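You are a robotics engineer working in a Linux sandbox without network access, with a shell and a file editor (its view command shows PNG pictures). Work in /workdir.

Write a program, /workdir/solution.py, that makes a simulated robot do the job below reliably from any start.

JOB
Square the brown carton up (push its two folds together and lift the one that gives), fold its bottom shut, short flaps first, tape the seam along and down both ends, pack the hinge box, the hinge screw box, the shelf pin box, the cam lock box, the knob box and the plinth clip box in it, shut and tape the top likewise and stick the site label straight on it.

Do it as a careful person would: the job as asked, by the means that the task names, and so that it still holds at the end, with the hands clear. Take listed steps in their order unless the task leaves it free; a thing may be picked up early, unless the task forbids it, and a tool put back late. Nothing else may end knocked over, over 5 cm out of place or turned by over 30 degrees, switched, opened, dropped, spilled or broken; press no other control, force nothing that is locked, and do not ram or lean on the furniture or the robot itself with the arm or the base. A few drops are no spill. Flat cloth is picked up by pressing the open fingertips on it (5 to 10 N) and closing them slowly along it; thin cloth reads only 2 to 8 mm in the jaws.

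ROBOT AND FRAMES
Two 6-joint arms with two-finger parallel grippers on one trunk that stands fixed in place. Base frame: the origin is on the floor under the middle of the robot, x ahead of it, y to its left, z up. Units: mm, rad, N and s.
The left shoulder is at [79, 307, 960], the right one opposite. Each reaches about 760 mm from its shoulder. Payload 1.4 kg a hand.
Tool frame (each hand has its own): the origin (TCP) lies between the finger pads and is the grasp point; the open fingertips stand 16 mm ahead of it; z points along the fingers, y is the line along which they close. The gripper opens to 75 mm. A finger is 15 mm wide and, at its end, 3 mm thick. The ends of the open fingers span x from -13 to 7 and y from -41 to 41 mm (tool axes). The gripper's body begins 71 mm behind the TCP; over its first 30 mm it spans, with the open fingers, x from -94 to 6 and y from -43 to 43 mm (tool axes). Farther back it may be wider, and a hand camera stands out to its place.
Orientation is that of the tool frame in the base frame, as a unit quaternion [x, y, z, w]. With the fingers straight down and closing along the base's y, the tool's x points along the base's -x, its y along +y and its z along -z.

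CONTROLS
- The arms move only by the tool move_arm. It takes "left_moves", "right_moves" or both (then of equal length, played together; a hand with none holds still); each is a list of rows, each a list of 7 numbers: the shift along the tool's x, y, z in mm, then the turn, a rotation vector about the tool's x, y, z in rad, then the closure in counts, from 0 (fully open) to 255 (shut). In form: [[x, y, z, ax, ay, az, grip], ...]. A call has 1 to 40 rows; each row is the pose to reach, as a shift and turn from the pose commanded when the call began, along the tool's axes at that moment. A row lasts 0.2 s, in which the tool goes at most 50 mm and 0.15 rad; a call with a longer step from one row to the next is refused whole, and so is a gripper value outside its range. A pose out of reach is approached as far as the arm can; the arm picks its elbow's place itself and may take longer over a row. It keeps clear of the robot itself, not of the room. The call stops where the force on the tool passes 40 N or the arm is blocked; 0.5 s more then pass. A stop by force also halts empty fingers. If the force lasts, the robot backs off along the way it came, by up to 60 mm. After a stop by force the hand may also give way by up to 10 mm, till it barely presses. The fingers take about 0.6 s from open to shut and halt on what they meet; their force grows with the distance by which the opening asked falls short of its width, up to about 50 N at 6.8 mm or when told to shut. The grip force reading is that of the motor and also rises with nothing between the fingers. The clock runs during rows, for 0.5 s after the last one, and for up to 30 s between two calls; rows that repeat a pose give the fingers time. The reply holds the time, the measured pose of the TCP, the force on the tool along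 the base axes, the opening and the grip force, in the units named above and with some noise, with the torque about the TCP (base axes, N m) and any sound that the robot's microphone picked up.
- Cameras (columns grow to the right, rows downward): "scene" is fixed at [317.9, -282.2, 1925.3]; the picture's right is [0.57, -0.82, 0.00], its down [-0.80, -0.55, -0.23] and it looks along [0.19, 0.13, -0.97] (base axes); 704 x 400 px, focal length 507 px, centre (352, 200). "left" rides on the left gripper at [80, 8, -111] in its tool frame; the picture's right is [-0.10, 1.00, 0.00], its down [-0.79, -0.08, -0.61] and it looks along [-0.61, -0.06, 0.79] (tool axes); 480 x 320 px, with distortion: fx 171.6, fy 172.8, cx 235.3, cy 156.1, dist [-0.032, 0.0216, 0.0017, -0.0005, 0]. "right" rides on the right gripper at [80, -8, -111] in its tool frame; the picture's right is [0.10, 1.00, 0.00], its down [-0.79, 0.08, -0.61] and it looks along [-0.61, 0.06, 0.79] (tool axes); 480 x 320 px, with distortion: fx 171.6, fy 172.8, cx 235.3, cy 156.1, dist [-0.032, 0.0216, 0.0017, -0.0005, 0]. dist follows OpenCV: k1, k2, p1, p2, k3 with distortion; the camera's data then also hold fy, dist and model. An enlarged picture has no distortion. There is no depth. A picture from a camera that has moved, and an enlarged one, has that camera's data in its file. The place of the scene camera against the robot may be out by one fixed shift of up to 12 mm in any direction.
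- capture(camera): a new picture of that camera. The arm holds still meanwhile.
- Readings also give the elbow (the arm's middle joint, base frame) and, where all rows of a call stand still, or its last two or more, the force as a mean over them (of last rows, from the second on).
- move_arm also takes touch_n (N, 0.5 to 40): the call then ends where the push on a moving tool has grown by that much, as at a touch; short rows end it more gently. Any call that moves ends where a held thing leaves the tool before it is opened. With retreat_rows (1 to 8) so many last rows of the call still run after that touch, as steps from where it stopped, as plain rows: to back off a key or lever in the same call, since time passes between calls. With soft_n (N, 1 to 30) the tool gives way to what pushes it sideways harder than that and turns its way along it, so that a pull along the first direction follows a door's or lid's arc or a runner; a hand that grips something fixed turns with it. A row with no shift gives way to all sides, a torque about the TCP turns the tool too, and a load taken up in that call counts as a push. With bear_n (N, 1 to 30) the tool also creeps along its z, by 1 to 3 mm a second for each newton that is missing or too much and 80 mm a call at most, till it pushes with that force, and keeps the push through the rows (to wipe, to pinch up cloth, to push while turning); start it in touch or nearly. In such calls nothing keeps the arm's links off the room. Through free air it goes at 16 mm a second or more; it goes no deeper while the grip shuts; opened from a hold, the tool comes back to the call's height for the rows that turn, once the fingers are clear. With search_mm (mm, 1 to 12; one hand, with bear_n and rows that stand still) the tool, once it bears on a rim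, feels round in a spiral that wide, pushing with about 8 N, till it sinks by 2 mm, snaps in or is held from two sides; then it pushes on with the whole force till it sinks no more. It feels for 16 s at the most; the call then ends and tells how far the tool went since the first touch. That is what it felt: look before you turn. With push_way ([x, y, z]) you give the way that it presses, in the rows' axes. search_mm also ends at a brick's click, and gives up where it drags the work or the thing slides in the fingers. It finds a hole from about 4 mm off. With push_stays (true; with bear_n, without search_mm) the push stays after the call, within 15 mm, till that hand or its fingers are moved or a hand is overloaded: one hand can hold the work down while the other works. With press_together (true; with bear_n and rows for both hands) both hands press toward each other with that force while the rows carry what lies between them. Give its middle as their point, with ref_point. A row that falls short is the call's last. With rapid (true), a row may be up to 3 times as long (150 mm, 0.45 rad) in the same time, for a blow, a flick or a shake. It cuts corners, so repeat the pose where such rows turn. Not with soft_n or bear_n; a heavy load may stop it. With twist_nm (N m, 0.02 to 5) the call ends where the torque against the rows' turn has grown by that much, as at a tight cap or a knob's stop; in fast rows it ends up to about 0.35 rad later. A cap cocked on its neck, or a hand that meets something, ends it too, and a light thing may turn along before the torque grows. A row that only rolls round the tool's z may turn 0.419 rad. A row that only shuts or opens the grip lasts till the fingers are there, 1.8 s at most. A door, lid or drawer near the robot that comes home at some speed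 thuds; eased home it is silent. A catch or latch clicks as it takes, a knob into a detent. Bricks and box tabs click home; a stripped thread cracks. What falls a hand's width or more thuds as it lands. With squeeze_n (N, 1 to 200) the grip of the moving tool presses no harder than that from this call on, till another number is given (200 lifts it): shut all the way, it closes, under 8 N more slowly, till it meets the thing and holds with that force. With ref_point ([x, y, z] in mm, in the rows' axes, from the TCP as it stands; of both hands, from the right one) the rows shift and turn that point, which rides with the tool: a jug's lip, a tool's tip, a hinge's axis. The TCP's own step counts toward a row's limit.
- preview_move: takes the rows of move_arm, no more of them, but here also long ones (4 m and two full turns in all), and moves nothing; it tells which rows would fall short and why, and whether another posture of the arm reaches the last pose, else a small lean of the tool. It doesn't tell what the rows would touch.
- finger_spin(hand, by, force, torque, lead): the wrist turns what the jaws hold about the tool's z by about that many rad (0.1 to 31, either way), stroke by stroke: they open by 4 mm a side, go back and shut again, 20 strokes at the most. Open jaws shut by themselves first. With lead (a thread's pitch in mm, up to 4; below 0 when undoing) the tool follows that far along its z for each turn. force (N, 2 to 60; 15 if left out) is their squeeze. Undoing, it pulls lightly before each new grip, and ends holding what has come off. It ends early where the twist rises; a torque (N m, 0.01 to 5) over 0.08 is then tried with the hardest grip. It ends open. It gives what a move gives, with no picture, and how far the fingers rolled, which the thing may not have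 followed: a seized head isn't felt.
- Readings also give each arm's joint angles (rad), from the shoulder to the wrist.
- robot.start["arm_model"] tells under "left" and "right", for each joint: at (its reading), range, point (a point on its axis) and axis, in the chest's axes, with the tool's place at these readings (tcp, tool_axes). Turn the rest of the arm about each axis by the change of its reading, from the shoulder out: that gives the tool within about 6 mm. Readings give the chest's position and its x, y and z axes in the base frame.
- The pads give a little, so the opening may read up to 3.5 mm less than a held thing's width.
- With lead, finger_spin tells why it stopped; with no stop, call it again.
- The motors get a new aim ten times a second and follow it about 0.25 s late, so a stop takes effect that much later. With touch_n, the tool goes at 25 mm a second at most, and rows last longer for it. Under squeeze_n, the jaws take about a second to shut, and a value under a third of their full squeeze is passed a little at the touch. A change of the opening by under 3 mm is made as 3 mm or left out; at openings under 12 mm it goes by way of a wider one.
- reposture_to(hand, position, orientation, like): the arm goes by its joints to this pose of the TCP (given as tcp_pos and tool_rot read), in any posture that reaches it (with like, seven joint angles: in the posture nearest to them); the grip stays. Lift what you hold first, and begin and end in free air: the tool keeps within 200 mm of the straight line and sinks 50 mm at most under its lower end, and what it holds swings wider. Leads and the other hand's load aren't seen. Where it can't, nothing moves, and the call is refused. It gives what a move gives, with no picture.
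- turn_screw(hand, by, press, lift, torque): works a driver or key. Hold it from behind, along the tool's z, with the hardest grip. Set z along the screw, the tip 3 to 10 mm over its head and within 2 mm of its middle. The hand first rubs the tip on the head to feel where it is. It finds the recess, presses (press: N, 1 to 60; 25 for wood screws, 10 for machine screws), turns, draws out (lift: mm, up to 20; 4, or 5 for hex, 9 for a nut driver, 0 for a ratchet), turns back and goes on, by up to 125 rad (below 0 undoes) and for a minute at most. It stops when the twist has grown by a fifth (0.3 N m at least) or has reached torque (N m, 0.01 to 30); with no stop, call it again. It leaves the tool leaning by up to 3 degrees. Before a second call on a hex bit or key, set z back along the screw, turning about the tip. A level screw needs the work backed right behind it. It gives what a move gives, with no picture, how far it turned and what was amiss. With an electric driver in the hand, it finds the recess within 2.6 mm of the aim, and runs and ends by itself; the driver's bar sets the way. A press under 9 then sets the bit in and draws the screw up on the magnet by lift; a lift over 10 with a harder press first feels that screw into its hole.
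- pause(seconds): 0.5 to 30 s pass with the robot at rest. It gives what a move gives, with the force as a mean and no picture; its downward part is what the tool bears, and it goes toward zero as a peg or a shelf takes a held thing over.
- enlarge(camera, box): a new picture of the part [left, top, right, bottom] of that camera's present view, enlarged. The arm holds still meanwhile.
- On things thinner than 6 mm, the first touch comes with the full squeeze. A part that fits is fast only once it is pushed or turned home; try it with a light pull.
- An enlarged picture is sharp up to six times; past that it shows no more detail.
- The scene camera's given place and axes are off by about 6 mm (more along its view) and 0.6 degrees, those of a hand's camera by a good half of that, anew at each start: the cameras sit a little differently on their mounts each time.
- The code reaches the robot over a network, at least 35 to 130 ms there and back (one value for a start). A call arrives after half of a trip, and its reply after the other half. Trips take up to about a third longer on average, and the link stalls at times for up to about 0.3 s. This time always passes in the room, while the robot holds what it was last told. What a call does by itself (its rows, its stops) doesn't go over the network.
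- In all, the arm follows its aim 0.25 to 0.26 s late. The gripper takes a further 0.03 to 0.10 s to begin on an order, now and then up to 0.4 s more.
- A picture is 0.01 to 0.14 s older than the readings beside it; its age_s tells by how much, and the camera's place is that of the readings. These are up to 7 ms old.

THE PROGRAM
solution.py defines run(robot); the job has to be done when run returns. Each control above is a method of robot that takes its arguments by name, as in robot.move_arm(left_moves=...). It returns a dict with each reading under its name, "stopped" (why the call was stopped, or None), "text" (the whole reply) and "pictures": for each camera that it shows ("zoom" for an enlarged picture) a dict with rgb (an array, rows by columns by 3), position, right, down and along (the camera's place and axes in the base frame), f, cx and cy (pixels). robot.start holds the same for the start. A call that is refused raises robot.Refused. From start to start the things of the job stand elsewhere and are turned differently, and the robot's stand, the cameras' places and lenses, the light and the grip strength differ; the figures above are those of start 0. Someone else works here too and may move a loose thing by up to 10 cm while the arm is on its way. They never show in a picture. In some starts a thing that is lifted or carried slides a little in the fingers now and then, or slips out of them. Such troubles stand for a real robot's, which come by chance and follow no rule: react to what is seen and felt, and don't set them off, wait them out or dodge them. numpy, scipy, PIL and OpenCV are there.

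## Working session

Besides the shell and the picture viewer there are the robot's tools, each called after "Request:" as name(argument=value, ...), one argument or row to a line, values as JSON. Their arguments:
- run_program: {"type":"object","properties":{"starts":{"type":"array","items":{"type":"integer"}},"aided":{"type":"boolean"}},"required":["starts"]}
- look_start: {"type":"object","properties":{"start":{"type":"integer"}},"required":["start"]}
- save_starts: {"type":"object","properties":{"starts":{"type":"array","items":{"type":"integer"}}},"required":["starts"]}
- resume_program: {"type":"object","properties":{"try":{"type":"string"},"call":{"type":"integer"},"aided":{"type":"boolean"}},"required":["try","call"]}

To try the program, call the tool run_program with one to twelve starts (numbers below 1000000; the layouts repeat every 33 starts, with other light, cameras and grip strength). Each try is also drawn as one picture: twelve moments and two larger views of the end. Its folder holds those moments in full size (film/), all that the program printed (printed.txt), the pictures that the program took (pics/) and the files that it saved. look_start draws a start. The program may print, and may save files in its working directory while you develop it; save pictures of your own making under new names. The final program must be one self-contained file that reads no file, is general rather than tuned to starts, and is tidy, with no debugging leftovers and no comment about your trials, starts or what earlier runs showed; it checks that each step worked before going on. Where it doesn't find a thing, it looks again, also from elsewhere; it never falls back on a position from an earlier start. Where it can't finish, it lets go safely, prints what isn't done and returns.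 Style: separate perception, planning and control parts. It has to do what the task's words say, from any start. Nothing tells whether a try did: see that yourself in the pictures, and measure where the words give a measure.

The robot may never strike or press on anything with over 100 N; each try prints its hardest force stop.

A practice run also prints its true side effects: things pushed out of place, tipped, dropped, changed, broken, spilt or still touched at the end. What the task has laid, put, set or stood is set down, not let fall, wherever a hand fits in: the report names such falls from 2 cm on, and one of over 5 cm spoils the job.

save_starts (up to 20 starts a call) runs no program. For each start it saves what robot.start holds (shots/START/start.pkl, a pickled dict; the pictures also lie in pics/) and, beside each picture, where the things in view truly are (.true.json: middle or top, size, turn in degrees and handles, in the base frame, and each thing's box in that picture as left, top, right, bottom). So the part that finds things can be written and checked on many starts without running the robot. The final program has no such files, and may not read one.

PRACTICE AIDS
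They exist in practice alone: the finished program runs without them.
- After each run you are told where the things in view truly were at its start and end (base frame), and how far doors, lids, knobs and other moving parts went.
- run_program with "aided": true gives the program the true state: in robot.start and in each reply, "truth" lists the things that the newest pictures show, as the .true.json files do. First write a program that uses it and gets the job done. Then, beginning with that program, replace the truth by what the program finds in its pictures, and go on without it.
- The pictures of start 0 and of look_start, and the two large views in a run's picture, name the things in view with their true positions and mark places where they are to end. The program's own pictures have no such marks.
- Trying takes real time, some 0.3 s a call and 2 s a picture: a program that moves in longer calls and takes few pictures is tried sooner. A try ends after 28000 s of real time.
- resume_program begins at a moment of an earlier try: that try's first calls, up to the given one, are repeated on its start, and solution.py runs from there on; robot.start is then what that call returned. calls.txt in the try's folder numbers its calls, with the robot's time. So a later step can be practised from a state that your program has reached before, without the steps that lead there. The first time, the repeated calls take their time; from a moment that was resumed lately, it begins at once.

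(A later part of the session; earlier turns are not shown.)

Request:
run_program(
  starts=[0,1,5,6,7,9,10,11],
  aided=true,
)

```text
start 0: the program ran to its end; ended at 478 s after 313 calls; force stops 0; side effects: none; picture: runs/079_start0/film.png
truly, at the start (base frame, mm): hinge box middle [407.0, 112.0, 758.0], turned -112.0 degrees; brown carton inside top [500.0, -270.0, 828.0], turned -90.0 degrees; hinge screw box middle [386.0, -28.0, 756.0], turned 164.0 degrees; shelf pin box middle [461.0, -96.0, 754.0], turned -159.0 degrees; cam lock box middle [628.0, 78.0, 757.0], turned -86.0 degrees; knob box middle [531.0, 67.0, 759.0], turned -2.0 degrees; plinth clip box middle [542.0, -88.0, 757.0], turned -89.0 degrees; site label middle [665.0, -25.0, 815.0], turned -90.0 degrees; brown carton left bottom flap middle [455.0, -235.0, 749.0], turned to 0.0 degrees (shut 90.0, open 0.0); brown carton front bottom flap middle [451.0, -270.0, 742.0], turned to 0.0 degrees (shut 90.0, open 0.0); brown carton left wall middle [545.0, -235.0, 749.0], turned to 2.0 degrees (shut 90.0, open 0.0); brown carton back bottom flap middle [451.0, -440.0, 752.0], turned to 0.0 degrees (shut 90.0, open 0.0); brown carton back wall middle [545.0, -440.0, 752.0], turned to 178.0 degrees (shut 90.0, open 0.0); brown carton left top flap middle [635.0, -235.0, 749.0], turned to 0.0 degrees (shut 90.0, open 0.0); brown carton front top flap middle [639.0, -270.0, 742.0], turned to 0.0 degrees (shut 90.0, open 0.0)
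truly, at the end (base frame, mm): brown carton middle [387.0, -336.0, 876.0], turned -63.0 degrees; hinge box middle [407.0, 112.0, 758.0], turned -112.0 degrees; brown carton inside top [464.0, -296.0, 921.0], turned -63.0 degrees; hinge screw box middle [386.0, -28.0, 756.0], turned 164.0 degrees; shelf pin box middle [460.0, -93.0, 754.0], turned -158.0 degrees; cam lock box middle [628.0, 78.0, 757.0], turned -86.0 degrees; knob box middle [531.0, 67.0, 759.0], turned -2.0 degrees; plinth clip box middle [542.0, -88.0, 757.0], turned -89.0 degrees; site label middle [665.0, -25.0, 815.0], turned -90.0 degrees
truly, parts that move: brown carton left bottom flap turns from 90 (shut) to 0 (open) degrees: 0 at the start, 0 to 166.1 on the way, 90.2 at the end; brown carton front bottom flap turns from 90 (shut) to 0 (open) degrees: 0 at the start, -1.5 to 90.3 on the way, 90.3 at the end; brown carton left wall turns from 90 (shut) to 0 (open) degrees: 2 at the start, 2 to 135 on the way, 87.8 at the end; brown carton back bottom flap turns from 90 (shut) to 0 (open) degrees: 0 at the start, -1.5 to 90.3 on the way, 90.3 at the end; brown carton back wall turns from 90 (shut) to 0 (open) degrees: 178 at the start, 45 to 178 on the way, 92.2 at the end; brown carton left top flap turns from 90 (shut) to 0 (open) degrees: 0 at the start, 0 to 0 on the way, 0 at the end; brown carton front top flap turns from 90 (shut) to 0 (open) degrees: 0 at the start, -0.3 to 1.9 on the way, 1.2 at the end; brown carton back top flap turns from 90 (shut) to 0 (open) degrees: 0 at the start, -0.1 to 1 on the way, -0.1 at the end
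Trying again, since the strip of tape has a gap.
Trying again, since the fingers missed the flap.
Trying again, since the fingers missed the flap.
Stopped, since the fingers missed the flap. Not done: tape the bottom, turn the carton over, pack the boxes, fold the top, tape the top, put the tape gun back, stick the label on, smooth the label down, take the hands away.

start 1: the program ran to its end; ended at 283 s after 172 calls; force stops 0; side effects: none; picture: runs/079_start1/film.png
truly, at the start (base frame, mm): brown carton middle [385.0, -95.0, 742.0], turned -93.0 degrees; hinge box middle [336.0, 270.0, 758.0], turned -89.0 degrees; brown carton inside top [340.0, -92.0, 828.0], turned -93.0 degrees; hinge screw box middle [264.0, 112.0, 756.0], turned 108.0 degrees; shelf pin box middle [404.0, 91.0, 754.0], turned -110.0 degrees; cam lock box middle [299.0, 385.0, 757.0], turned -45.0 degrees; knob box middle [438.0, 189.0, 759.0], turned 79.0 degrees; plinth clip box middle [453.0, 321.0, 757.0], turned -178.0 degrees; site label middle [574.0, 140.0, 815.0], turned -70.0 degrees; brown carton left bottom flap middle [297.0, -55.0, 749.0], turned to 0.0 degrees (shut 90.0, open 0.0); brown carton front bottom flap middle [291.0, -90.0, 742.0], turned to 0.0 degrees (shut 90.0, open 0.0); brown carton left wall middle [387.0, -60.0, 749.0], turned to 2.0 degrees (shut 90.0, open 0.0); brown carton back bottom flap middle [282.0, -260.0, 752.0], turned to 0.0 degrees (shut 90.0, open 0.0); brown carton left top flap middle [476.0, -64.0, 749.0], turned to 0.0 degrees (shut 90.0, open 0.0); brown carton front top flap middle [479.0, -100.0, 742.0], turned to 0.0 degrees (shut 90.0, open 0.0); brown carton back wall middle [376.0, -264.0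, 752.0], turned to 178.0 degrees (shut 90.0, open 0.0)
truly, at the end (base frame, mm): brown carton middle [431.0, -386.0, 876.0], turned -55.0 degrees; hinge box middle [336.0, 270.0, 758.0], turned -89.0 degrees; brown carton inside top [501.0, -336.0, 921.0], turned -55.0 degrees; hinge screw box middle [264.0, 112.0, 756.0], turned 108.0 degrees; shelf pin box middle [404.0, 91.0, 754.0], turned -110.0 degrees; cam lock box middle [299.0, 385.0, 757.0], turned -45.0 degrees; knob box middle [438.0, 189.0, 759.0], turned 79.0 degrees; plinth clip box middle [453.0, 321.0, 757.0], turned -178.0 degrees; site label middle [574.0, 140.0, 815.0], turned -70.0 degrees; brown carton front bottom flap middle [431.0, -386.0, 970.0], turned to 0.0 degrees (shut 90.0, open 0.0)
truly, parts that move: brown carton left bottom flap turns from 90 (shut) to 0 (open) degrees: 0 at the start, 0 to 2.1 on the way, 1.5 at the end; brown carton front bottom flap turns from 90 (shut) to 0 (open) degrees: 0 at the start, 0 to 0 on the way, 0 at the end; brown carton left wall turns from 90 (shut) to 0 (open) degrees: 2 at the start, 2 to 135 on the way, 92 at the end; brown carton back bottom flap turns from 90 (shut) to 0 (open) degrees: 0 at the start, -4.8 to 0.4 on the way, 0.4 at the end; brown carton left top flap turns from 90 (shut) to 0 (open) degrees: 0 at the start, 0 to 0 on the way, 0 at the end; brown carton front top flap turns from 90 (shut) to 0 (open) degrees: 0 at the start, 0 to 1.3 on the way, 1.2 at the end; brown carton back wall turns from 90 (shut) to 0 (open) degrees: 178 at the start, 45 to 178 on the way, 88 at the end; brown carton back top flap turns from 90 (shut) to 0 (open) degrees: 0 at the start, 0 to 0 on the way, 0 at the end
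Trying again, since a box is not where it was.
Trying again, since the fingers missed the flap.
Trying again, since the fingers missed the flap.
Stopped, since the fingers missed the flap. Not done: fold the bottom, tape the bottom, turn the carton over, pack the boxes, fold the top, tape the top, put the tape gun back, stick the label on, smooth the label down, take the hands away.

start 5: the program ran to its end; ended at 1077 s after 697 calls; force stops 0; side effects: none; picture: runs/079_start5/film.png
truly, at the start (base frame, mm): brown carton middle [491.0, -179.0, 742.0], turned -87.0 degrees; hinge box middle [349.0, 276.0, 758.0], turned 18.0 degrees; brown carton inside top [446.0, -181.0, 828.0], turned -87.0 degrees; hinge screw box middle [313.0, 66.0, 756.0], turned 134.0 degrees; shelf pin box middle [443.0, 217.0, 754.0], turned -127.0 degrees; cam lock box middle [551.0, 258.0, 757.0], turned -156.0 degrees; knob box middle [423.0, 130.0, 759.0], turned -94.0 degrees; plinth clip box middle [450.0, 45.0, 757.0], turned 151.0 degrees; site label middle [556.0, 46.0, 815.0], turned -104.0 degrees; brown carton left bottom flap middle [399.0, -149.0, 749.0], turned to 0.0 degrees (shut 90.0, open 0.0); brown carton front bottom flap middle [397.0, -184.0, 742.0], turned to 0.0 degrees (shut 90.0, open 0.0); brown carton left wall middle [489.0, -144.0, 749.0], turned to 2.0 degrees (shut 90.0, open 0.0); brown carton left top flap middle [579.0, -139.0, 749.0], turned to 0.0 degrees (shut 90.0, open 0.0); brown carton back bottom flap middle [406.0, -354.0, 752.0], turned to 0.0 degrees (shut 90.0, open 0.0); label feeder middle [582.0, 40.0, 777.0], turned -104.0 degrees; brown carton front top flap middle [584.0, -174.0, 742.0], turned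 to 0.0 degrees (shut 90.0, open 0.0)
truly, at the end (base frame, mm): brown carton middle [537.0, -267.0, 792.0], turned -66.0 degrees; hinge box middle [457.0, -377.0, 765.0], turned -156.0 degrees; brown carton inside top [458.0, -302.0, 748.0], turned -66.0 degrees; hinge screw box middle [521.0, -361.0, 763.0], turned 23.0 degrees; shelf pin box middle [430.0, -310.0, 759.0], turned -154.0 degrees; cam lock box middle [486.0, -289.0, 764.0], turned -154.0 degrees; knob box middle [435.0, -320.0, 799.0], turned -156.0 degrees; plinth clip box middle [489.0, -306.0, 798.0], turned -154.0 degrees; site label middle [417.0, -321.0, 845.0], turned -156.0 degrees; brown carton back wall middle [379.0, -339.0, 792.0], turned to 90.5 degrees (shut 90.0, open 0.0)
truly, parts that move: brown carton left bottom flap turns from 90 (shut) to 0 (open) degrees: 0 at the start, 0 to 153.4 on the way, 89.7 at the end; brown carton front bottom flap turns from 90 (shut) to 0 (open) degrees: 0 at the start, -1.5 to 90.3 on the way, 90 at the end; brown carton left wall turns from 90 (shut) to 0 (open) degrees: 2 at the start, 2 to 135 on the way, 89.5 at the end; brown carton left top flap turns from 90 (shut) to 0 (open) degrees: 0 at the start, -0.1 to 162.2 on the way, 89.9 at the end; brown carton back bottom flap turns from 90 (shut) to 0 (open) degrees: 0 at the start, -4.4 to 90.3 on the way, 90 at the end; brown carton front top flap turns from 90 (shut) to 0 (open) degrees: 0 at the start, -5.7 to 90.3 on the way, 90.2 at the end; brown carton back wall turns from 90 (shut) to 0 (open) degrees: 178 at the start, 45 to 178 on the way, 90.5 at the end; brown carton back top flap turns from 90 (shut) to 0 (open) degrees: 0 at the start, -0.2 to 90.3 on the way, 90.2 at the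 end
Trying again, since a long flap got away.
Trying again, since a box is not where it was.
Trying again, since a box is not where it was.
The carton is packed, taped and labelled.

start 6: the program ran to its end; ended at 498 s after 319 calls; force stops 0; side effects: none; picture: runs/079_start6/film.png
truly, at the start (base frame, mm): brown carton middle [459.0, -214.0, 742.0], turned -100.0 degrees; hinge box middle [340.0, 280.0, 758.0], turned -74.0 degrees; brown carton inside top [415.0, -207.0, 828.0], turned -100.0 degrees; hinge screw box middle [466.0, 149.0, 756.0], turned -168.0 degrees; shelf pin box middle [394.0, 94.0, 754.0], turned 2.0 degrees; cam lock box middle [480.0, 8.0, 757.0], turned 107.0 degrees; knob box middle [643.0, 168.0, 759.0], turned 159.0 degrees; plinth clip box middle [318.0, 106.0, 757.0], turned 102.0 degrees; site label middle [610.0, 3.0, 815.0], turned -55.0 degrees; brown carton left bottom flap middle [376.0, -164.0, 749.0], turned to 0.0 degrees (shut 90.0, open 0.0); brown carton front bottom flap middle [366.0, -198.0, 742.0], turned to 0.0 degrees (shut 90.0, open 0.0); brown carton left wall middle [465.0, -180.0, 749.0], turned to 2.0 degrees (shut 90.0, open 0.0); brown carton back bottom flap middle [338.0, -366.0, 752.0], turned to 0.0 degrees (shut 90.0, open 0.0); brown carton left top flap middle [553.0, -195.0, 749.0], turned to 0.0 degrees (shut 90.0, open 0.0); brown carton front top flap middle [551.0, -230.0, 742.0], turned to 0.0 degrees (shut 90.0, open 0.0); brown carton back wall middle [430.0, -382.0, 752.0], turned to 178.0 degrees (shut 90.0, open 0.0)
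truly, at the end (base frame, mm): brown carton middle [213.0, 25.0, 863.0], turned -43.0 degrees; hinge box middle [340.0, 280.0, 758.0], turned -74.0 degrees; brown carton inside top [246.0, -67.0, 866.0], turned -43.0 degrees; hinge screw box middle [466.0, 149.0, 756.0], turned -168.0 degrees; shelf pin box middle [394.0, 94.0, 754.0], turned 2.0 degrees; cam lock box middle [481.0, 14.0, 757.0], turned 99.0 degrees; knob box middle [643.0, 168.0, 759.0], turned 159.0 degrees; plinth clip box middle [299.0, 145.0, 757.0], turned 92.0 degrees; site label middle [610.0, 3.0, 815.0], turned -55.0 degrees
truly, parts that move: brown carton left bottom flap turns from 90 (shut) to 0 (open) degrees: 0 at the start, 0 to 157.2 on the way, 88.4 at the end; brown carton front bottom flap turns from 90 (shut) to 0 (open) degrees: 0 at the start, -1.4 to 90.3 on the way, 50.5 at the end; brown carton left wall turns from 90 (shut) to 0 (open) degrees: 2 at the start, 2 to 135 on the way, 88.6 at the end; brown carton back bottom flap turns from 90 (shut) to 0 (open) degrees: 0 at the start, -4.7 to 90.3 on the way, 52.3 at the end; brown carton left top flap turns from 90 (shut) to 0 (open) degrees: 0 at the start, 0 to 7.1 on the way, 1.6 at the end; brown carton front top flap turns from 90 (shut) to 0 (open) degrees: 0 at the start, -6.1 to 1.7 on the way, 1.1 at the end; brown carton back wall turns from 90 (shut) to 0 (open) degrees: 178 at the start, 45 to 178 on the way, 91.4 at the end; brown carton back top flap turns from 90 (shut) to 0 (open) degrees: 0 at the start, -0.3 to 3.4 on the way, 0.7 at the end
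Trying again, since a long flap got away.
Trying again, since stopped in row 7 (right hand): the held thing left the tool; the commanded pose is now the measured one.
Trying again, since the strip of tape has a gap.
Stopped, since the carton is not to be seen. Not done: tape the bottom, turn the carton over, pack the boxes, fold the top, tape the top, put the tape gun back, stick the label on, smooth the label down, take the hands away.

start 7: the program ran to its end; ended at 257 s after 156 calls; force stops 0; side effects: none; picture: runs/079_start7/film.png
truly, at the start (base frame, mm): brown carton middle [411.0, -120.0, 742.0], turned -90.0 degrees; hinge box middle [405.0, 319.0, 758.0], turned -64.0 degrees; brown carton inside top [366.0, -120.0, 828.0], turned -90.0 degrees; hinge screw box middle [342.0, 158.0, 756.0], turned 165.0 degrees; shelf pin box middle [289.0, 64.0, 754.0], turned 177.0 degrees; cam lock box middle [524.0, 317.0, 757.0], turned -144.0 degrees; knob box middle [295.0, 280.0, 759.0], turned 122.0 degrees; plinth clip box middle [437.0, 108.0, 757.0], turned -72.0 degrees; site label middle [580.0, 127.0, 815.0], turned -111.0 degrees; brown carton left bottom flap middle [321.0, -84.0, 749.0], turned to 0.0 degrees (shut 90.0, open 0.0); brown carton front bottom flap middle [317.0, -119.0, 742.0], turned to 0.0 degrees (shut 90.0, open 0.0); brown carton left wall middle [411.0, -85.0, 749.0], turned to 2.0 degrees (shut 90.0, open 0.0); brown carton back bottom flap middle [316.0, -289.0, 752.0], turned to 0.0 degrees (shut 90.0, open 0.0); brown carton left top flap middle [501.0, -86.0, 749.0], turned to 0.0 degrees (shut 90.0, open 0.0); brown carton front top flap middle [505.0, -121.0, 742.0], turned to 0.0 degrees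 (shut 90.0, open 0.0); brown carton back wall middle [410.0, -290.0, 752.0], turned to 178.0 degrees (shut 90.0, open 0.0)
truly, at the end (base frame, mm): brown carton middle [440.0, -415.0, 876.0], turned -55.0 degrees; hinge box middle [405.0, 319.0, 758.0], turned -64.0 degrees; brown carton inside top [511.0, -364.0, 921.0], turned -55.0 degrees; hinge screw box middle [342.0, 158.0, 756.0], turned 165.0 degrees; shelf pin box middle [289.0, 64.0, 754.0], turned 177.0 degrees; cam lock box middle [524.0, 317.0, 757.0], turned -144.0 degrees; knob box middle [295.0, 280.0, 759.0], turned 122.0 degrees; plinth clip box middle [437.0, 108.0, 757.0], turned -72.0 degrees; site label middle [580.0, 127.0, 815.0], turned -111.0 degrees; brown carton front bottom flap middle [440.0, -415.0, 970.0], turned to 0.0 degrees (shut 90.0, open 0.0)
truly, parts that move: brown carton left bottom flap turns from 90 (shut) to 0 (open) degrees: 0 at the start, 0 to 2.1 on the way, 1.5 at the end; brown carton front bottom flap turns from 90 (shut) to 0 (open) degrees: 0 at the start, 0 to 0 on the way, 0 at the end; brown carton left wall turns from 90 (shut) to 0 (open) degrees: 2 at the start, 2 to 135 on the way, 92.4 at the end; brown carton back bottom flap turns from 90 (shut) to 0 (open) degrees: 0 at the start, -1.4 to 0.5 on the way, 0.5 at the end; brown carton left top flap turns from 90 (shut) to 0 (open) degrees: 0 at the start, 0 to 0 on the way, -0 at the end; brown carton front top flap turns from 90 (shut) to 0 (open) degrees: 0 at the start, 0 to 1.6 on the way, 1.2 at the end; brown carton back wall turns from 90 (shut) to 0 (open) degrees: 178 at the start, 45 to 178 on the way, 87.6 at the end; brown carton back top flap turns from 90 (shut) to 0 (open) degrees: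 0 at the start, 0 to 0 on the way, 0 at the end
Trying again, since the fingers missed the flap.
Trying again, since the fingers missed the flap.
Stopped, since the fingers missed the flap. Not done: fold the bottom, tape the bottom, turn the carton over, pack the boxes, fold the top, tape the top, put the tape gun back, stick the label on, smooth the label down, take the hands away.

start 9: the program ran to its end; ended at 1218 s after 771 calls; force stops 0; side effects: none; picture: runs/079_start9/film.png
truly, at the start (base frame, mm): brown carton middle [442.0, -228.0, 742.0], turned -89.0 degrees; hinge box middle [271.0, 116.0, 758.0], turned -73.0 degrees; brown carton inside top [397.0, -228.0, 828.0], turned -89.0 degrees; hinge screw box middle [285.0, -12.0, 756.0], turned -115.0 degrees; shelf pin box middle [494.0, 142.0, 754.0], turned -174.0 degrees; cam lock box middle [344.0, 218.0, 757.0], turned 39.0 degrees; knob box middle [385.0, 34.0, 759.0], turned -104.0 degrees; plinth clip box middle [427.0, -55.0, 757.0], turned 93.0 degrees; site label middle [541.0, 4.0, 815.0], turned -92.0 degrees; brown carton front bottom flap middle [348.0, -229.0, 742.0], turned to 0.0 degrees (shut 90.0, open 0.0); brown carton left bottom flap middle [351.0, -194.0, 749.0], turned to 0.0 degrees (shut 90.0, open 0.0); brown carton left wall middle [441.0, -192.0, 749.0], turned to 2.0 degrees (shut 90.0, open 0.0); brown carton back bottom flap middle [351.0, -399.0, 752.0], turned to 0.0 degrees (shut 90.0, open 0.0); brown carton right bottom flap middle [355.0, -434.0, 745.0], turned to -0.0 degrees (shut 90.0, open 0.0); brown carton back wall middle [445.0, -397.0, 752.0], turned to 178.0 degrees (shut 90.0, open 0.0); brown carton left top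 flap middle [531.0, -191.0, 749.0], turned to 0.0 degrees (shut 90.0, open 0.0)
truly, at the end (base frame, mm): brown carton middle [520.0, -278.0, 792.0], turned -68.0 degrees; hinge box middle [438.0, -386.0, 765.0], turned 22.0 degrees; hinge screw box middle [504.0, -368.0, 763.0], turned -158.0 degrees; shelf pin box middle [414.0, -317.0, 757.0], turned -157.0 degrees; cam lock box middle [468.0, -299.0, 764.0], turned 22.0 degrees; knob box middle [415.0, -326.0, 797.0], turned -159.0 degrees; plinth clip box middle [472.0, -316.0, 798.0], turned 22.0 degrees; site label middle [404.0, -330.0, 845.0], turned -151.0 degrees; brown carton back wall middle [359.0, -344.0, 792.0], turned to 90.6 degrees (shut 90.0, open 0.0); brown carton back top flap middle [399.0, -328.0, 843.0], turned to 90.2 degrees (shut 90.0, open 0.0)
truly, parts that move: brown carton front bottom flap turns from 90 (shut) to 0 (open) degrees: 0 at the start, -1.5 to 90.3 on the way, 90 at the end; brown carton left bottom flap turns from 90 (shut) to 0 (open) degrees: 0 at the start, 0 to 161.2 on the way, 89.7 at the end; brown carton left wall turns from 90 (shut) to 0 (open) degrees: 2 at the start, 2 to 135 on the way, 89.4 at the end; brown carton back bottom flap turns from 90 (shut) to 0 (open) degrees: 0 at the start, -4.6 to 90.3 on the way, 90 at the end; brown carton right bottom flap turns from 90 (shut) to 0 (open) degrees: -0 at the start, -0 to 167.6 on the way, 89.7 at the end; brown carton back wall turns from 90 (shut) to 0 (open) degrees: 178 at the start, 45 to 178 on the way, 90.6 at the end; brown carton left top flap turns from 90 (shut) to 0 (open) degrees: 0 at the start, 0 to 161.2 on the way, 89.9 at the end; brown carton front top flap turns from 90 (shut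) to 0 (open) degrees: 0 at the start, -2.1 to 90.3 on the way, 90.2 at the end
Trying again, since a box is not where it was.
Trying again, since a box is not where it was.
Trying again, since a box is not where it was.
Trying again, since stopped in row 6 (right hand): the held thing left the tool; the commanded pose is now the measured one.
Trying again, since stopped in row 1 (right hand): the held thing left the tool; the commanded pose is now the measured one.
Trying again, since the knob box is not where it was.
Not done well: the label is 7 degrees askew or reaches over an edge.
The carton is packed, taped and labelled.

start 10: the program ran to its end; ended at 791 s after 521 calls; force stops 0; side effects: none; picture: runs/079_start10/film.png
truly, at the start (base frame, mm): brown carton middle [495.0, -270.0, 742.0], turned -90.0 degrees; hinge box middle [407.0, 81.0, 758.0], turned -171.0 degrees; brown carton inside top [450.0, -270.0, 828.0], turned -90.0 degrees; hinge screw box middle [382.0, -9.0, 756.0], turned -92.0 degrees; shelf pin box middle [344.0, -81.0, 754.0], turned -53.0 degrees; cam lock box middle [517.0, 96.0, 757.0], turned -121.0 degrees; knob box middle [492.0, -9.0, 759.0], turned -92.0 degrees; plinth clip box middle [492.0, -88.0, 757.0], turned -89.0 degrees; site label middle [615.0, -25.0, 815.0], turned -90.0 degrees; brown carton left bottom flap middle [405.0, -235.0, 749.0], turned to 0.0 degrees (shut 90.0, open 0.0); brown carton front bottom flap middle [401.0, -270.0, 742.0], turned to 0.0 degrees (shut 90.0, open 0.0); brown carton left wall middle [495.0, -235.0, 749.0], turned to 2.0 degrees (shut 90.0, open 0.0); brown carton back bottom flap middle [401.0, -440.0, 752.0], turned to 0.0 degrees (shut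 90.0, open 0.0); brown carton back wall middle [495.0, -440.0, 752.0], turned to 178.0 degrees (shut 90.0, open 0.0); brown carton left top flap middle [585.0, -235.0, 749.0], turned to 0.0 degrees (shut 90.0, open 0.0); brown carton front top flap middle [589.0, -270.0, 742.0], turned to 0.0 degrees (shut 90.0, open 0.0)
truly, at the end (base frame, mm): brown carton middle [518.0, -264.0, 792.0], turned -66.0 degrees; hinge box middle [440.0, -376.0, 765.0], turned 27.0 degrees; brown carton inside top [439.0, -299.0, 748.0], turned -66.0 degrees; hinge screw box middle [505.0, -356.0, 763.0], turned -154.0 degrees; shelf pin box middle [415.0, -308.0, 760.0], turned -155.0 degrees; cam lock box middle [469.0, -289.0, 763.0], turned -156.0 degrees; knob box middle [492.0, -9.0, 759.0], turned -92.0 degrees; plinth clip box middle [492.0, -88.0, 757.0], turned -89.0 degrees; site label middle [615.0, -25.0, 815.0], turned -90.0 degrees; brown carton back top flap middle [363.0, -341.0, 886.0], turned to 0.7 degrees (shut 90.0, open 0.0); brown carton back wall middle [362.0, -341.0, 792.0], turned to 92.3 degrees (shut 90.0, open 0.0)
truly, parts that move: brown carton left bottom flap turns from 90 (shut) to 0 (open) degrees: 0 at the start, 0 to 163.8 on the way, 89.9 at the end; brown carton front bottom flap turns from 90 (shut) to 0 (open) degrees: 0 at the start, -1.5 to 90.3 on the way, 90.2 at the end; brown carton left wall turns from 90 (shut) to 0 (open) degrees: 2 at the start, 2 to 135 on the way, 87.7 at the end; brown carton back bottom flap turns from 90 (shut) to 0 (open) degrees: 0 at the start, -4 to 90.3 on the way, 90.2 at the end; brown carton back wall turns from 90 (shut) to 0 (open) degrees: 178 at the start, 45 to 178 on the way, 92.3 at the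 end; brown carton left top flap turns from 90 (shut) to 0 (open) degrees: 0 at the start, -1.3 to 0 on the way, -1.3 at the end; brown carton front top flap turns from 90 (shut) to 0 (open) degrees: 0 at the start, -2 to 1.5 on the way, -0 at the end; brown carton back top flap turns from 90 (shut) to 0 (open) degrees: 0 at the start, 0 to 1.2 on the way, 0.7 at the end
Trying again, since a box is not where it was.
Trying again, since the knob box is not to be seen.
Trying again, since the fingers did not close on the hinge screw box as they should.
Trying again, since the hinge screw box is not where it was.
Trying again, since the knob box is not where it was.
Trying again, since the knob box is not where it was.
Trying again, since the knob box is not to be seen.
Stopped, since the knob box is not where it was. Not done: pack the boxes, fold the top, tape the top, put the tape gun back, stick the label on, smooth the label down, take the hands away.

start 11: the program ran to its end; ended at 1104 s after 657 calls; force stops 0; side effects: none; picture: runs/079_start11/film.png
truly, at the start (base frame, mm): brown carton middle [468.0, -124.0, 742.0], turned -77.0 degrees; hinge box middle [343.0, 317.0, 758.0], turned -158.0 degrees; brown carton inside top [424.0, -133.0, 828.0], turned -77.0 degrees; hinge screw box middle [368.0, 219.0, 756.0], turned -72.0 degrees; shelf pin box middle [297.0, 101.0, 754.0], turned -90.0 degrees; cam lock box middle [467.0, 202.0, 757.0], turned -28.0 degrees; knob box middle [518.0, 332.0, 759.0], turned 1.0 degrees; plinth clip box middle [416.0, 58.0, 757.0], turned 125.0 degrees; site label middle [562.0, 189.0, 815.0], turned -89.0 degrees; brown carton left bottom flap middle [372.0, -109.0, 749.0], turned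 to 0.0 degrees (shut 90.0, open 0.0); brown carton front bottom flap middle [376.0, -144.0, 742.0], turned to 0.0 degrees (shut 90.0, open 0.0); brown carton left wall middle [460.0, -89.0, 749.0], turned to 2.0 degrees (shut 90.0, open 0.0); brown carton back bottom flap middle [414.0, -310.0, 752.0], turned to 0.0 degrees (shut 90.0, open 0.0); brown carton left top flap middle [548.0, -70.0, 749.0], turned to 0.0 degrees (shut 90.0, open 0.0); brown carton back wall middle [505.0, -289.0, 752.0], turned to 178.0 degrees (shut 90.0, open 0.0); brown carton front top flap middle [559.0, -103.0, 742.0], turned to 0.0 degrees (shut 90.0, open 0.0)
truly, at the end (base frame, mm): brown carton middle [547.0, -269.0, 792.0], turned -66.0 degrees; hinge box middle [467.0, -379.0, 765.0], turned -157.0 degrees; brown carton inside top [468.0, -304.0, 748.0], turned -66.0 degrees; hinge screw box middle [531.0, -362.0, 763.0], turned -157.0 degrees; shelf pin box middle [439.0, -312.0, 757.0], turned -155.0 degrees; cam lock box middle [497.0, -297.0, 762.0], turned 25.0 degrees; knob box middle [443.0, -322.0, 798.0], turned -157.0 degrees; plinth clip box middle [499.0, -308.0, 797.0], turned 26.0 degrees; site label middle [432.0, -315.0, 845.0], turned -157.0 degrees; brown carton back wall middle [389.0, -340.0, 792.0], turned to 90.3 degrees (shut 90.0, open 0.0)
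truly, parts that move: brown carton left bottom flap turns from 90 (shut) to 0 (open) degrees: 0 at the start, 0 to 162.3 on the way, 89.7 at the end; brown carton front bottom flap turns from 90 (shut) to 0 (open) degrees: 0 at the start, -1.4 to 90.3 on the way, 90 at the end; brown carton left wall turns from 90 (shut) to 0 (open) degrees: 2 at the start, 2 to 135 on the way, 89.7 at the end; brown carton back bottom flap turns from 90 (shut) to 0 (open) degrees: 0 at the start, -1.9 to 90.3 on the way, 90 at the end; brown carton left top flap turns from 90 (shut) to 0 (open) degrees: 0 at the start, -0.4 to 161.7 on the way, 89.9 at the end; brown carton back wall turns from 90 (shut) to 0 (open) degrees: 178 at the start, 45 to 178 on the way, 90.3 at the end; brown carton front top flap turns from 90 (shut) to 0 (open) degrees: 0 at the start, -7.9 to 90.3 on the way, 90.2 at the end; brown carton back top flap turns from 90 (shut) to 0 (open) degrees: 0 at the start, -0.5 to 90.3 on the way, 90.2 at the end
Trying again, since the knob box is not where it was.
The carton is packed, taped and labelled.
```

```bash
cd /workdir; for s in 1 7; do echo "## $s"; sed -n '/checkpoint 02/,$p' runs/079_start$s/log.txt | cut -c1-220; done; ls runs/079_start1
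```

```text
## 1
== checkpoint 02 call 86 t172 -> stand_up
plan StandUp(45 70 -90) 0.89
[90]  saw carton by srl [0.41, 0.79, 0.79, 0.79] at 378,-136/-3 moved 0,1/-0.0 spread 90 flaps 1,1,3,-4
[94]  saw knob box by srl [0.44, 0.74, 0.74, 0.76] at 427,191/169 moved -1,0/0.3
[94]  saw knob box by srl [0.38, 0.46, 0.47, 0.46] at 428,195/168 moved 0,4/-0.8
TROUBLE 94 a box is not where it was
    truth: carton 385,-137,742 yaw -93.0 tilt 0, bw 90, lw 90
[101]  saw carton by srl [0.42, 0.88, 0.88, 0.88] at 378,-136/-3 moved 0,0/0.1 spread 90 flaps 1,1,2,-3
plan StandUp(45 70 -90) 0.89
[105]  saw carton by srl [0.41, 0.85, 0.85, 0.85] at 378,-136/-3 moved 0,0/-0.2 spread 90 flaps 1,1,2,-3
[114]  saw carton by srl [0.32, 0.59, 0.6, 0.61] at 440,-252/24 moved 0,3/0.2 spread 86 flaps 1,1,-2,0
[114]  saw carton by srl [0.15, 0.04, 0.04, 0.04] at 390,-161/-8 moved 12,-25/-5.0 spread 99 flaps 1,2,2,-2
    truth: carton 365,-284,876 yaw -66.0 tilt 90, bw 93, lw 87, rw 87
== checkpoint 03 call 115 t204 -> park_gun
plan GunCarry(75 0) 1.00
[119]  saw tape gun by rl [0.28, 0.88, 0.9, 0.92] at 425,-485/-25 moved -2,2/0.8
[122] lifted | r tip 363,-477,772 lag -20,9,-15 push 0,0,1 g21.8
[127]  saw tape gun by rl [0.41, 0.92, 0.9, 0.94] at 410,-583/36 moved 0,-3/1.1
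== checkpoint 04 call 128 t226 -> straighten
plan Drag(left 12) 1.00
[132]  saw carton by srl [0.34, 0.81, 0.81, 0.8] at 441,-250/24 moved 1,2/0.1 spread 87 flaps 1,-1,-1,2
TROUBLE 135 the fingers missed the flap
    truth: carton 383,-318,876 yaw -63.0 tilt 90, bw 90, lw 90
[141]  saw carton by sr [0.34, 0.87, 0.87, 0.87] at 456,-276/27 moved 15,-26/2.8 spread 90 flaps 3,-1,-1,2
[141]  saw carton by sr [0.34, 0.87, 0.87, 0.87] at 456,-276/27 moved 15,-26/2.8 spread 90 flaps 3,-1,-1,2
plan Drag(left 12) 1.00
[145]  saw carton by srl [0.34, 0.84, 0.84, 0.84] at 456,-276/27 moved 0,-1/0.1 spread 90 flaps 2,0,-1,2
TROUBLE 148 the fingers missed the flap
    truth: carton 405,-353,876 yaw -59.0 tilt 90, bw 89, lw 91
[154]  saw carton by sr [0.34, 0.85, 0.83, 0.84] at 474,-304/31 moved 18,-28/4.1 spread 91 flaps 3,0,-1,2
[154]  saw carton by sr [0.34, 0.85, 0.83, 0.84] at 474,-304/31 moved 18,-28/4.1 spread 91 flaps 3,0,-1,2
plan Drag(left 12) 1.00
[158]  saw carton by srl [0.34, 0.84, 0.84, 0.84] at 474,-304/31 moved 0,0/0.1 spread 91 flaps 2,0,-1,2
TROUBLE 161 the fingers missed the flap
    truth: carton 431,-386,876 yaw -55.0 tilt 90, bw 88, lw 92
GAVE UP 165 the fingers missed the flap
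## 7
== checkpoint 02 call 86 t160 -> stand_up
plan StandUp(30 70 -90) 1.00
[90]  saw carton by srl [0.42, 0.76, 0.77, 0.76] at 413,-162/1 moved 0,0/0.1 spread 91 flaps 0,0,-1,-2
[99]  saw carton by srl [0.3, 0.74, 0.73, 0.74] at 453,-271/24 moved -2,-1/0.2 spread 87 flaps 1,-1,-2,0
[99]  saw carton by srl [0.13, 0.09, 0.03, 0.12, np.float64(4.4)] at 416,-215/24 moved 3,-53/23.4 spread 94 flaps 0,0,-1,-11
    truth: carton 369,-304,876 yaw -67.0 tilt 90, bw 94, lw 86
== checkpoint 03 call 100 t184 -> park_gun
plan GunCarry(75 0) 1.00
[104]  saw tape gun by srl [0.5, 0.85, 0.85, 0.85] at 462,-506/2 moved -1,0/0.8
[107] lifted | r tip 405,-528,769 lag -17,6,-19 push 0,1,2 g21.8
[112]  saw tape gun by rl [0.4, 0.92, 0.9, 0.92] at 409,-586/35 moved -1,-6/0.3
== checkpoint 04 call 113 t201 -> straighten
plan Drag(left 12) 1.00
[117]  saw carton by srl [0.32, 0.81, 0.81, 0.81] at 454,-270/24 moved 1,1/-0.1 spread 86 flaps 1,-1,-2,2
TROUBLE 120 the fingers missed the flap
    truth: carton 391,-342,876 yaw -63.0 tilt 90, lw 90
[126]  saw carton by sr [0.35, 0.85, 0.85, 0.85] at 472,-299/27 moved 18,-29/3.1 spread 89 flaps 3,-1,-1,2
[126]  saw carton by sr [0.35, 0.85, 0.85, 0.85] at 472,-299/27 moved 18,-29/3.1 spread 89 flaps 3,-1,-1,2
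plan Drag(left 12) 1.00
[130]  saw carton by srl [0.36, 0.82, 0.82, 0.83] at 472,-299/27 moved 0,0/0.0 spread 89 flaps 2,-1,-2,2
TROUBLE 133 the fingers missed the flap
    truth: carton 414,-377,876 yaw -60.0 tilt 90, bw 89, lw 91
[139]  saw carton by sr [0.37, 0.82, 0.82, 0.82] at 492,-327/31 moved 20,-28/3.6 spread 91 flaps 2,0,-2,2
[139]  saw carton by sr [0.37, 0.82, 0.82, 0.82] at 492,-327/31 moved 20,-28/3.6 spread 91 flaps 2,0,-2,2
plan Drag(left 12) 1.00
[142]  saw carton by sr [0.38, 0.82, 0.82, 0.82] at 492,-327/31 moved 0,0/-0.0 spread 91 flaps 2,0,-2,2
TROUBLE 145 the fingers missed the flap
    truth: carton 440,-415,876 yaw -55.0 tilt 90, bw 88, lw 92
GAVE UP 149 the fingers missed the flap
calls.txt
cp_01.pkl
cp_02.pkl
cp_03.pkl
cp_04.pkl
film
film.png
log.txt
peek_0095.jpg
peek_0136.jpg
peek_0149.jpg
peek_0162.jpg
pics
printed.txt
saw_0068.jpg
saw_0068.pkl
saw_0085.jpg
saw_0085.pkl
saw_0090.jpg
saw_0090.pkl
saw_0094.jpg
saw_0094.pkl
saw_0101.jpg
saw_0101.pkl
saw_0105.jpg
saw_0105.pkl
saw_0114.jpg
saw_0114.pkl
saw_0119.jpg
saw_0119.pkl
saw_0127.jpg
saw_0127.pkl
saw_0132.jpg
saw_0132.pkl
saw_0141.jpg
saw_0141.pkl
saw_0145.jpg
saw_0145.pkl
saw_0154.jpg
saw_0154.pkl
saw_0158.jpg
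saw_0158.pkl
solution.py
```

```bash
cd /workdir/dev; sed -n 158,420p g_moves.py
```

```text
                self.on(145, shifted=1), self.on(85, 0, 1, 50)]


class StandUp(Manoeuvre):
    """Hooks the lying carton's upper flap, pinches it, carries the carton to a goal and tips it onto its far end.

    The frame and the goal lie on the edge that it tips over.
    """

    choices = dict(hook=(30, 35, 40, 45), hang=(80, 75, 70, 65), roll=(90, -90))

    def at(self, share, tilt, pitch, opening, slack=0.0, up=0.0, back=0.0):
        edge = self.frame.toward(self.goal, share).moved(EZ * up)
        flap_end = edge @ tilted((0, 0, 0), EY, tilt) @ tilted((-self.length, 0, 174), EY, pitch - tilt)
        return Step(flap_end @ facing((22 - back, 0, slack), 0, 0, self.roll), opening)

    def entry(self):
        return [self.at(0, 0, self.hook, 70, slack, back=back) for slack, back in ((-8, 28), (22, 0))]

    def raised(self):
        """The tilt at which the flap is pinched: well before the carton would topple by itself."""
        return min(self.hook, self.length / 6.6)

    def hooking(self):
        return [self.at(0, self.raised() * share, self.hook, opening, slack)
                for share, opening, slack in ((0.33, 56, 24), (0.66, 42, 18), (1, 26, 10))]

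    def pinch(self):
        return self.at(0, self.raised(), self.hook, SHUT)

    def carrying(self):
        tilts = {share: self.hook + (self.hang - self.hook) * share for share in (0.1, 0.25, 0.5, 0.75, 1)}
        return [self.at(share, tilt, tilt, SHUT, up=16) for share, tilt in tilts.items()]

    def tipping(self):
        rows = *[(self.hang, SHUT)] * 3, *[(self.hang, 24)] * 4, (82, 36), (85, 50)
        return [self.at(1, tilt, self.hang, opening) for tilt, opening in rows]

    def leaving(self):
        return self.at(1, 85, self.hang, 50, back=60)

    def outline(self):
        return [*self.entry(), self.pinch(), *self.carrying()[2::2], self.tipping()[-1], self.leaving()]


class Drag(Manoeuvre):
    """A hand pinches the upright near flap, from above or at its end, and draws the carton to a goal.

    Both frames lie on the crease.
    """

    choices = dict(side=("right", "left"), pitch=(90, 75, 12, 60))

    def at(self, share, back, opening):
        pose = facing((0, 97 * (self.pitch < 45), 62), -90, self.pitch, part=EZ * back)
        return Step(self.frame.toward(self.goal, share) @ pose, opening)

    def outline(self):
        return [self.at(0, 55, 45), self.at(0, 0, 45), self.at(1, 0, 45), self.at(1, 55, 45)]


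class RightFlap(Manoeuvre):
    """The right hand pinches the right flap, bends it and pushes it down; the frame lies on its crease."""

    choices = dict(pitch=(75, 68, 61))
    REACH = 54.0

    def on(self, angle, lean, opening, reach=REACH, off=2.0, force=NO_FORCE):
        point = (-5, reach * sin(angle) - off * cos(angle), reach * cos(angle) + off * sin(angle))
        tip = vec(0, -max(opening, 4) / 2, 16)
        pose = facing(point, 0, self.pitch, 0, -lean, tip)
        return self.step(pose, opening, force, pose.inv() @ (-5, 0, 0) if opening == SHUT else tip)

    def entry(self):
        return [self.on(0, 0, 50, reach, 25) for reach in (108, self.REACH)]

    def bending(self):
        return [self.on(angle, angle, SHUT, force=-EZ * down) for angle, down in ((10, 6), (25, 6), (40, 5), (52, 3))]

    def pushing(self):
        rows = (54, 52, 12, 2), (54, 52, 25, 3), (54, 52, 40, 4), (54, 52, 50, 5), (65, 30, 50, 7), (80, 10, 50, 8), (104, 0, 50, 8)
        return [self.on(angle, lean, opening, force=vec(0, 0.7 * cos(angle), -sin(angle)) * push)
                for angle, lean, opening, push in rows]

    def leaving(self):
        return [self.on(75, 0, 50), self.on(35, 0, 50, 75), self.on(20, 0, 50, 105)]

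    def outline(self):
        return [*self.entry(), self.bending()[-1], self.pushing()[-1], *self.leaving()]


class LeftFlap(Manoeuvre):
    """The left fingertips fold the left flap, then back its wall; the frame lies on its crease."""

    side, choices = "left", dict(pitch=(42, 35, 28, 21), heading=(-85, -75))
    FOLDING = ((-4, 65, 0, 0), (12, 63, 4, 1), (35, 57, 4.5, 2.5), (55, 42, 3.5, 4), (64, 20, 1.5, 5), (62, 0, 0, 6))

    def at(self, inward, up, push=0.0, down=0.0):
        pitch = np.interp(inward, (35, 60), (min(25, self.pitch), self.pitch))
        return self.step(facing((0, -inward, up), self.heading, pitch), SHUT, vec(0, -push, -down))

    def folding(self):
        """Rows of how far inward and up the fingertips are, and how hard they push inward and down."""
        return [*self.FOLDING, (60, 6 - 60 * sin(self.pitch - 6), -1, 6)]

    def backing(self):
        return [self.at(-30, -15), self.at(-5, -15)]

    def rising(self):
        return [self.at(-18, 0), self.at(-18, 65)]

    def leaving(self):
        return [self.at(60, 20), self.at(40, 50), self.at(-30, 50)]

    def outline(self):
        return [*self.backing(), *self.rising(), *(self.at(*row) for row in self.folding()[2:])]


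class Straddle(Manoeuvre):
    """Astride a short wall, the right hand squeezes its flap so far in that it stays down.

    The frame lies on the crease, and inward is the sign of the way along y into the carton.
    """

    choices = dict(pitch=(80, 73, 66, 59))
    # inward, up, opening, downward force
    SQUEEZING = ((40, 26, 70, 1), (44, 0, 70, 6), (38, -24, 66, 8), (36, -26, 42, 8), (24, -28, 28, 7), (14, -28, 17, 5))
    LEAVING = ((25, -26, 40, 0), (38, -20, 70, 0), (40, 10, 70, 0), (36, 100, 70, 0))

    def at(self, inward, up, opening, down=0.0, push=0.0):
        tip = vec(0, self.inward * opening / 2, 16)
        pose = facing((-8, self.inward * inward, up), 0, self.pitch - max(up, 0) / 7, 0, 18 * self.inward, tip)
        return self.step(pose, opening, vec(0, push, -down), tip)

    def entry(self):
        return [self.at(*row) for row in (self.LEAVING[-1], *self.SQUEEZING[:2])]

    def bracing(self, push=0.0):
        """Holds the flap in, which keeps the walls square, and backs the wall against the other hand."""
        return self.at(42, -22, 52, 8, push)

    def outline(self):
        return [self.at(*row) for row in (self.LEAVING[-1], self.SQUEEZING[2], self.SQUEEZING[-1])]


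class HoldDown(Manoeuvre):
    """The shut right hand, turned along the seam, keeps the right flap down; the frame lies on its crease."""

    choices = dict(slant=(8, 14, 20), pitch=(100, 92, 84))

    def at(self, up, down=0.0):
        pose = tilted((self.slant - 22, 52 - up / 3, up), EY, -self.slant) @ facing((0, 0, 0), -90, self.pitch)
        return self.step(pose, SHUT, -EZ * down)

    def outline(self):
        return [self.at(60), self.at(0, 4), self.at(100)]


class FarFlap(Manoeuvre):
    """The left hand pinches the end of the far flap and creases it; the frame lies on the crease."""

    side, choices = "left", dict(pitch=(12, 20, 4, 28))
    inward, end = -1, 38

    def at(self, angle, opening=SHUT, down=0.0, out=0.0):
        pose = tilted((0, 0, 0), EY, angle * self.inward) @ facing((0, 97 + out, 68), -90, self.pitch)
        return self.step(pose, opening, -EZ * down, NO_FORCE)

    def bending(self, start, end):
        return [self.at(angle, down=10) for angle in np.linspace(start, end, 7)]

    def outline(self):
        return [self.at(self.start, 40, out=55), self.at(self.start, down=10), self.at(80, down=10),
                self.at(self.end, 20, out=50)]


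class NearFlap(FarFlap):
    """The same for the near flap, with the hand level so that its heel passes the creased far flap."""

    choices = dict(pitch=(1, 5))
    inward, end = 1, 72


class Clasp(Manoeuvre):
    """The open right hand comes down on the long flaps, one fingertip on each."""

    choices = dict(pitch=(90, 84, 78, 72), roll=(90, -90), along=(-45, -70))

    def at(self, up, force=0.0, opening=OPEN):
        pose = facing((min(up, 48) / 6, self.along, up + 2), 0, self.pitch - up / 10, self.roll, part=TIP)
        return self.step(pose, opening, -EZ * force)

    def outline(self):
        return [self.at(100), self.at(48), self.at(0, 19, 45)]


class Press(Manoeuvre):
    """The left hand presses both long flaps shut."""

    side = "left"

    def at(self, up, force=0.0):
        return self.step(facing((0, 72, up + 2), -75, 20, part=TIP_CORNER), 40, -EZ * force, TIP_CORNER)

    def outline(self):
        return [self.at(40), self.at(0), self.at(0, 18)]


class Steady(Manoeuvre):
    """Astride the far edge of the shut flaps, the open left hand holds the carton still."""

    side, choices = "left", dict(heading=(-112, -105, -118, -98), pitch=(8, 13, 20, 27))
    CORNER = vec(7, -OPEN / 2, 16)

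    def at(self, up, force=0.0):
        pose = facing((64 + min(up, 11), 93, up + 2), self.heading, self.pitch, -60, part=self.CORNER)
        return self.step(pose, OPEN, -EZ * force, self.CORNER)

    def entry(self):
        press = Press(self.frame)
        return [press.at(0, 5), press.at(25), self.step(facing((60, 100, 52), -85, 15, part=TIP_CORNER), OPEN),
                self.at(60), self.at(10), self.at(0), self.at(0, 18)]

    def outline(self):
        return [self.at(0, 18)]

    def reaches(self):
        return [self.at(60)]


class Stroke(Manoeuvre):
    """The gun's roller goes up the right wall, along the seam and down the left wall."""

    WALL_PUSH, TOP_PUSH = 5.3, 7.0
    # Rows of the roller's y and z, and the slope at which the handle rises ahead of it.
    RISING = ((-132, -45, 82), (-132, -45, 82), (-132, -33, 82), (-132, -20, 82), (-132, -8, 82))
    FIRST_CORNER = ((-136, 0, 82), (-134, 22, 80), (-110, 22, 76))
    FIRST_HALF = ((-110, 12, 76), (-108, 12, 76), (-85, 12, 74), (-55, 12, 72), (-25, 12, 71), (4, 12, 70))
    SECOND_HALF = ((4, 12, 70), (30, 12, 63), (58, 12, 54), (82, 12, 46), (100, 12, 42), (112, 12, 42))
    LAST_CORNER = ((119, 22, 42), (146, 17, 42), (146, -12, 42))
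    SINKING = ((133, -12, 42), (133, -14, 42), (133, -25, 42), (133, -35, 41), (133, -44, 40))
    CUTTING = ((145, -50, 58), (158, -60, 58))
    LEAVING = ((160, -30, 50), (160, 50, 50), (0, 70, 70))

    def load(self):
        return Gun.load(self.grasp.inv())

    def at(self, y, z, slope, force=NO_FORCE, trim=NO_FORCE):
        gun = Pose.aimed(trim + (0, y, z), -EX, (0, -cos(slope), -sin(slope))).stepped(-Gun.ROLLER)
        return self.step(gun @ self.grasp, SHUT, force, self.grasp.inv() @ Gun.ROLLER)

    def roller(self, tool):
        return self.frame.inv() @ tool @ self.grasp.inv() @ Gun.ROLLER

    def outline(self):
        rows = self.FIRST_CORNER[1], *self.SECOND_HALF[::2], self.LAST_CORNER[1], self.CUTTING[-1]
        return [self.at(-170, -45, 82), self.at(*self.RISING[0], EY * self.WALL_PUSH),
                self.at(*self.SINKING[-1], -EY * self.WALL_PUSH), *(self.at(*row) for row in rows)]


class LayDown(Manoeuvre):
    """A fingertip on an end wall: with one of the other hand it lifts the carton, lets it swing and lays it down.
```

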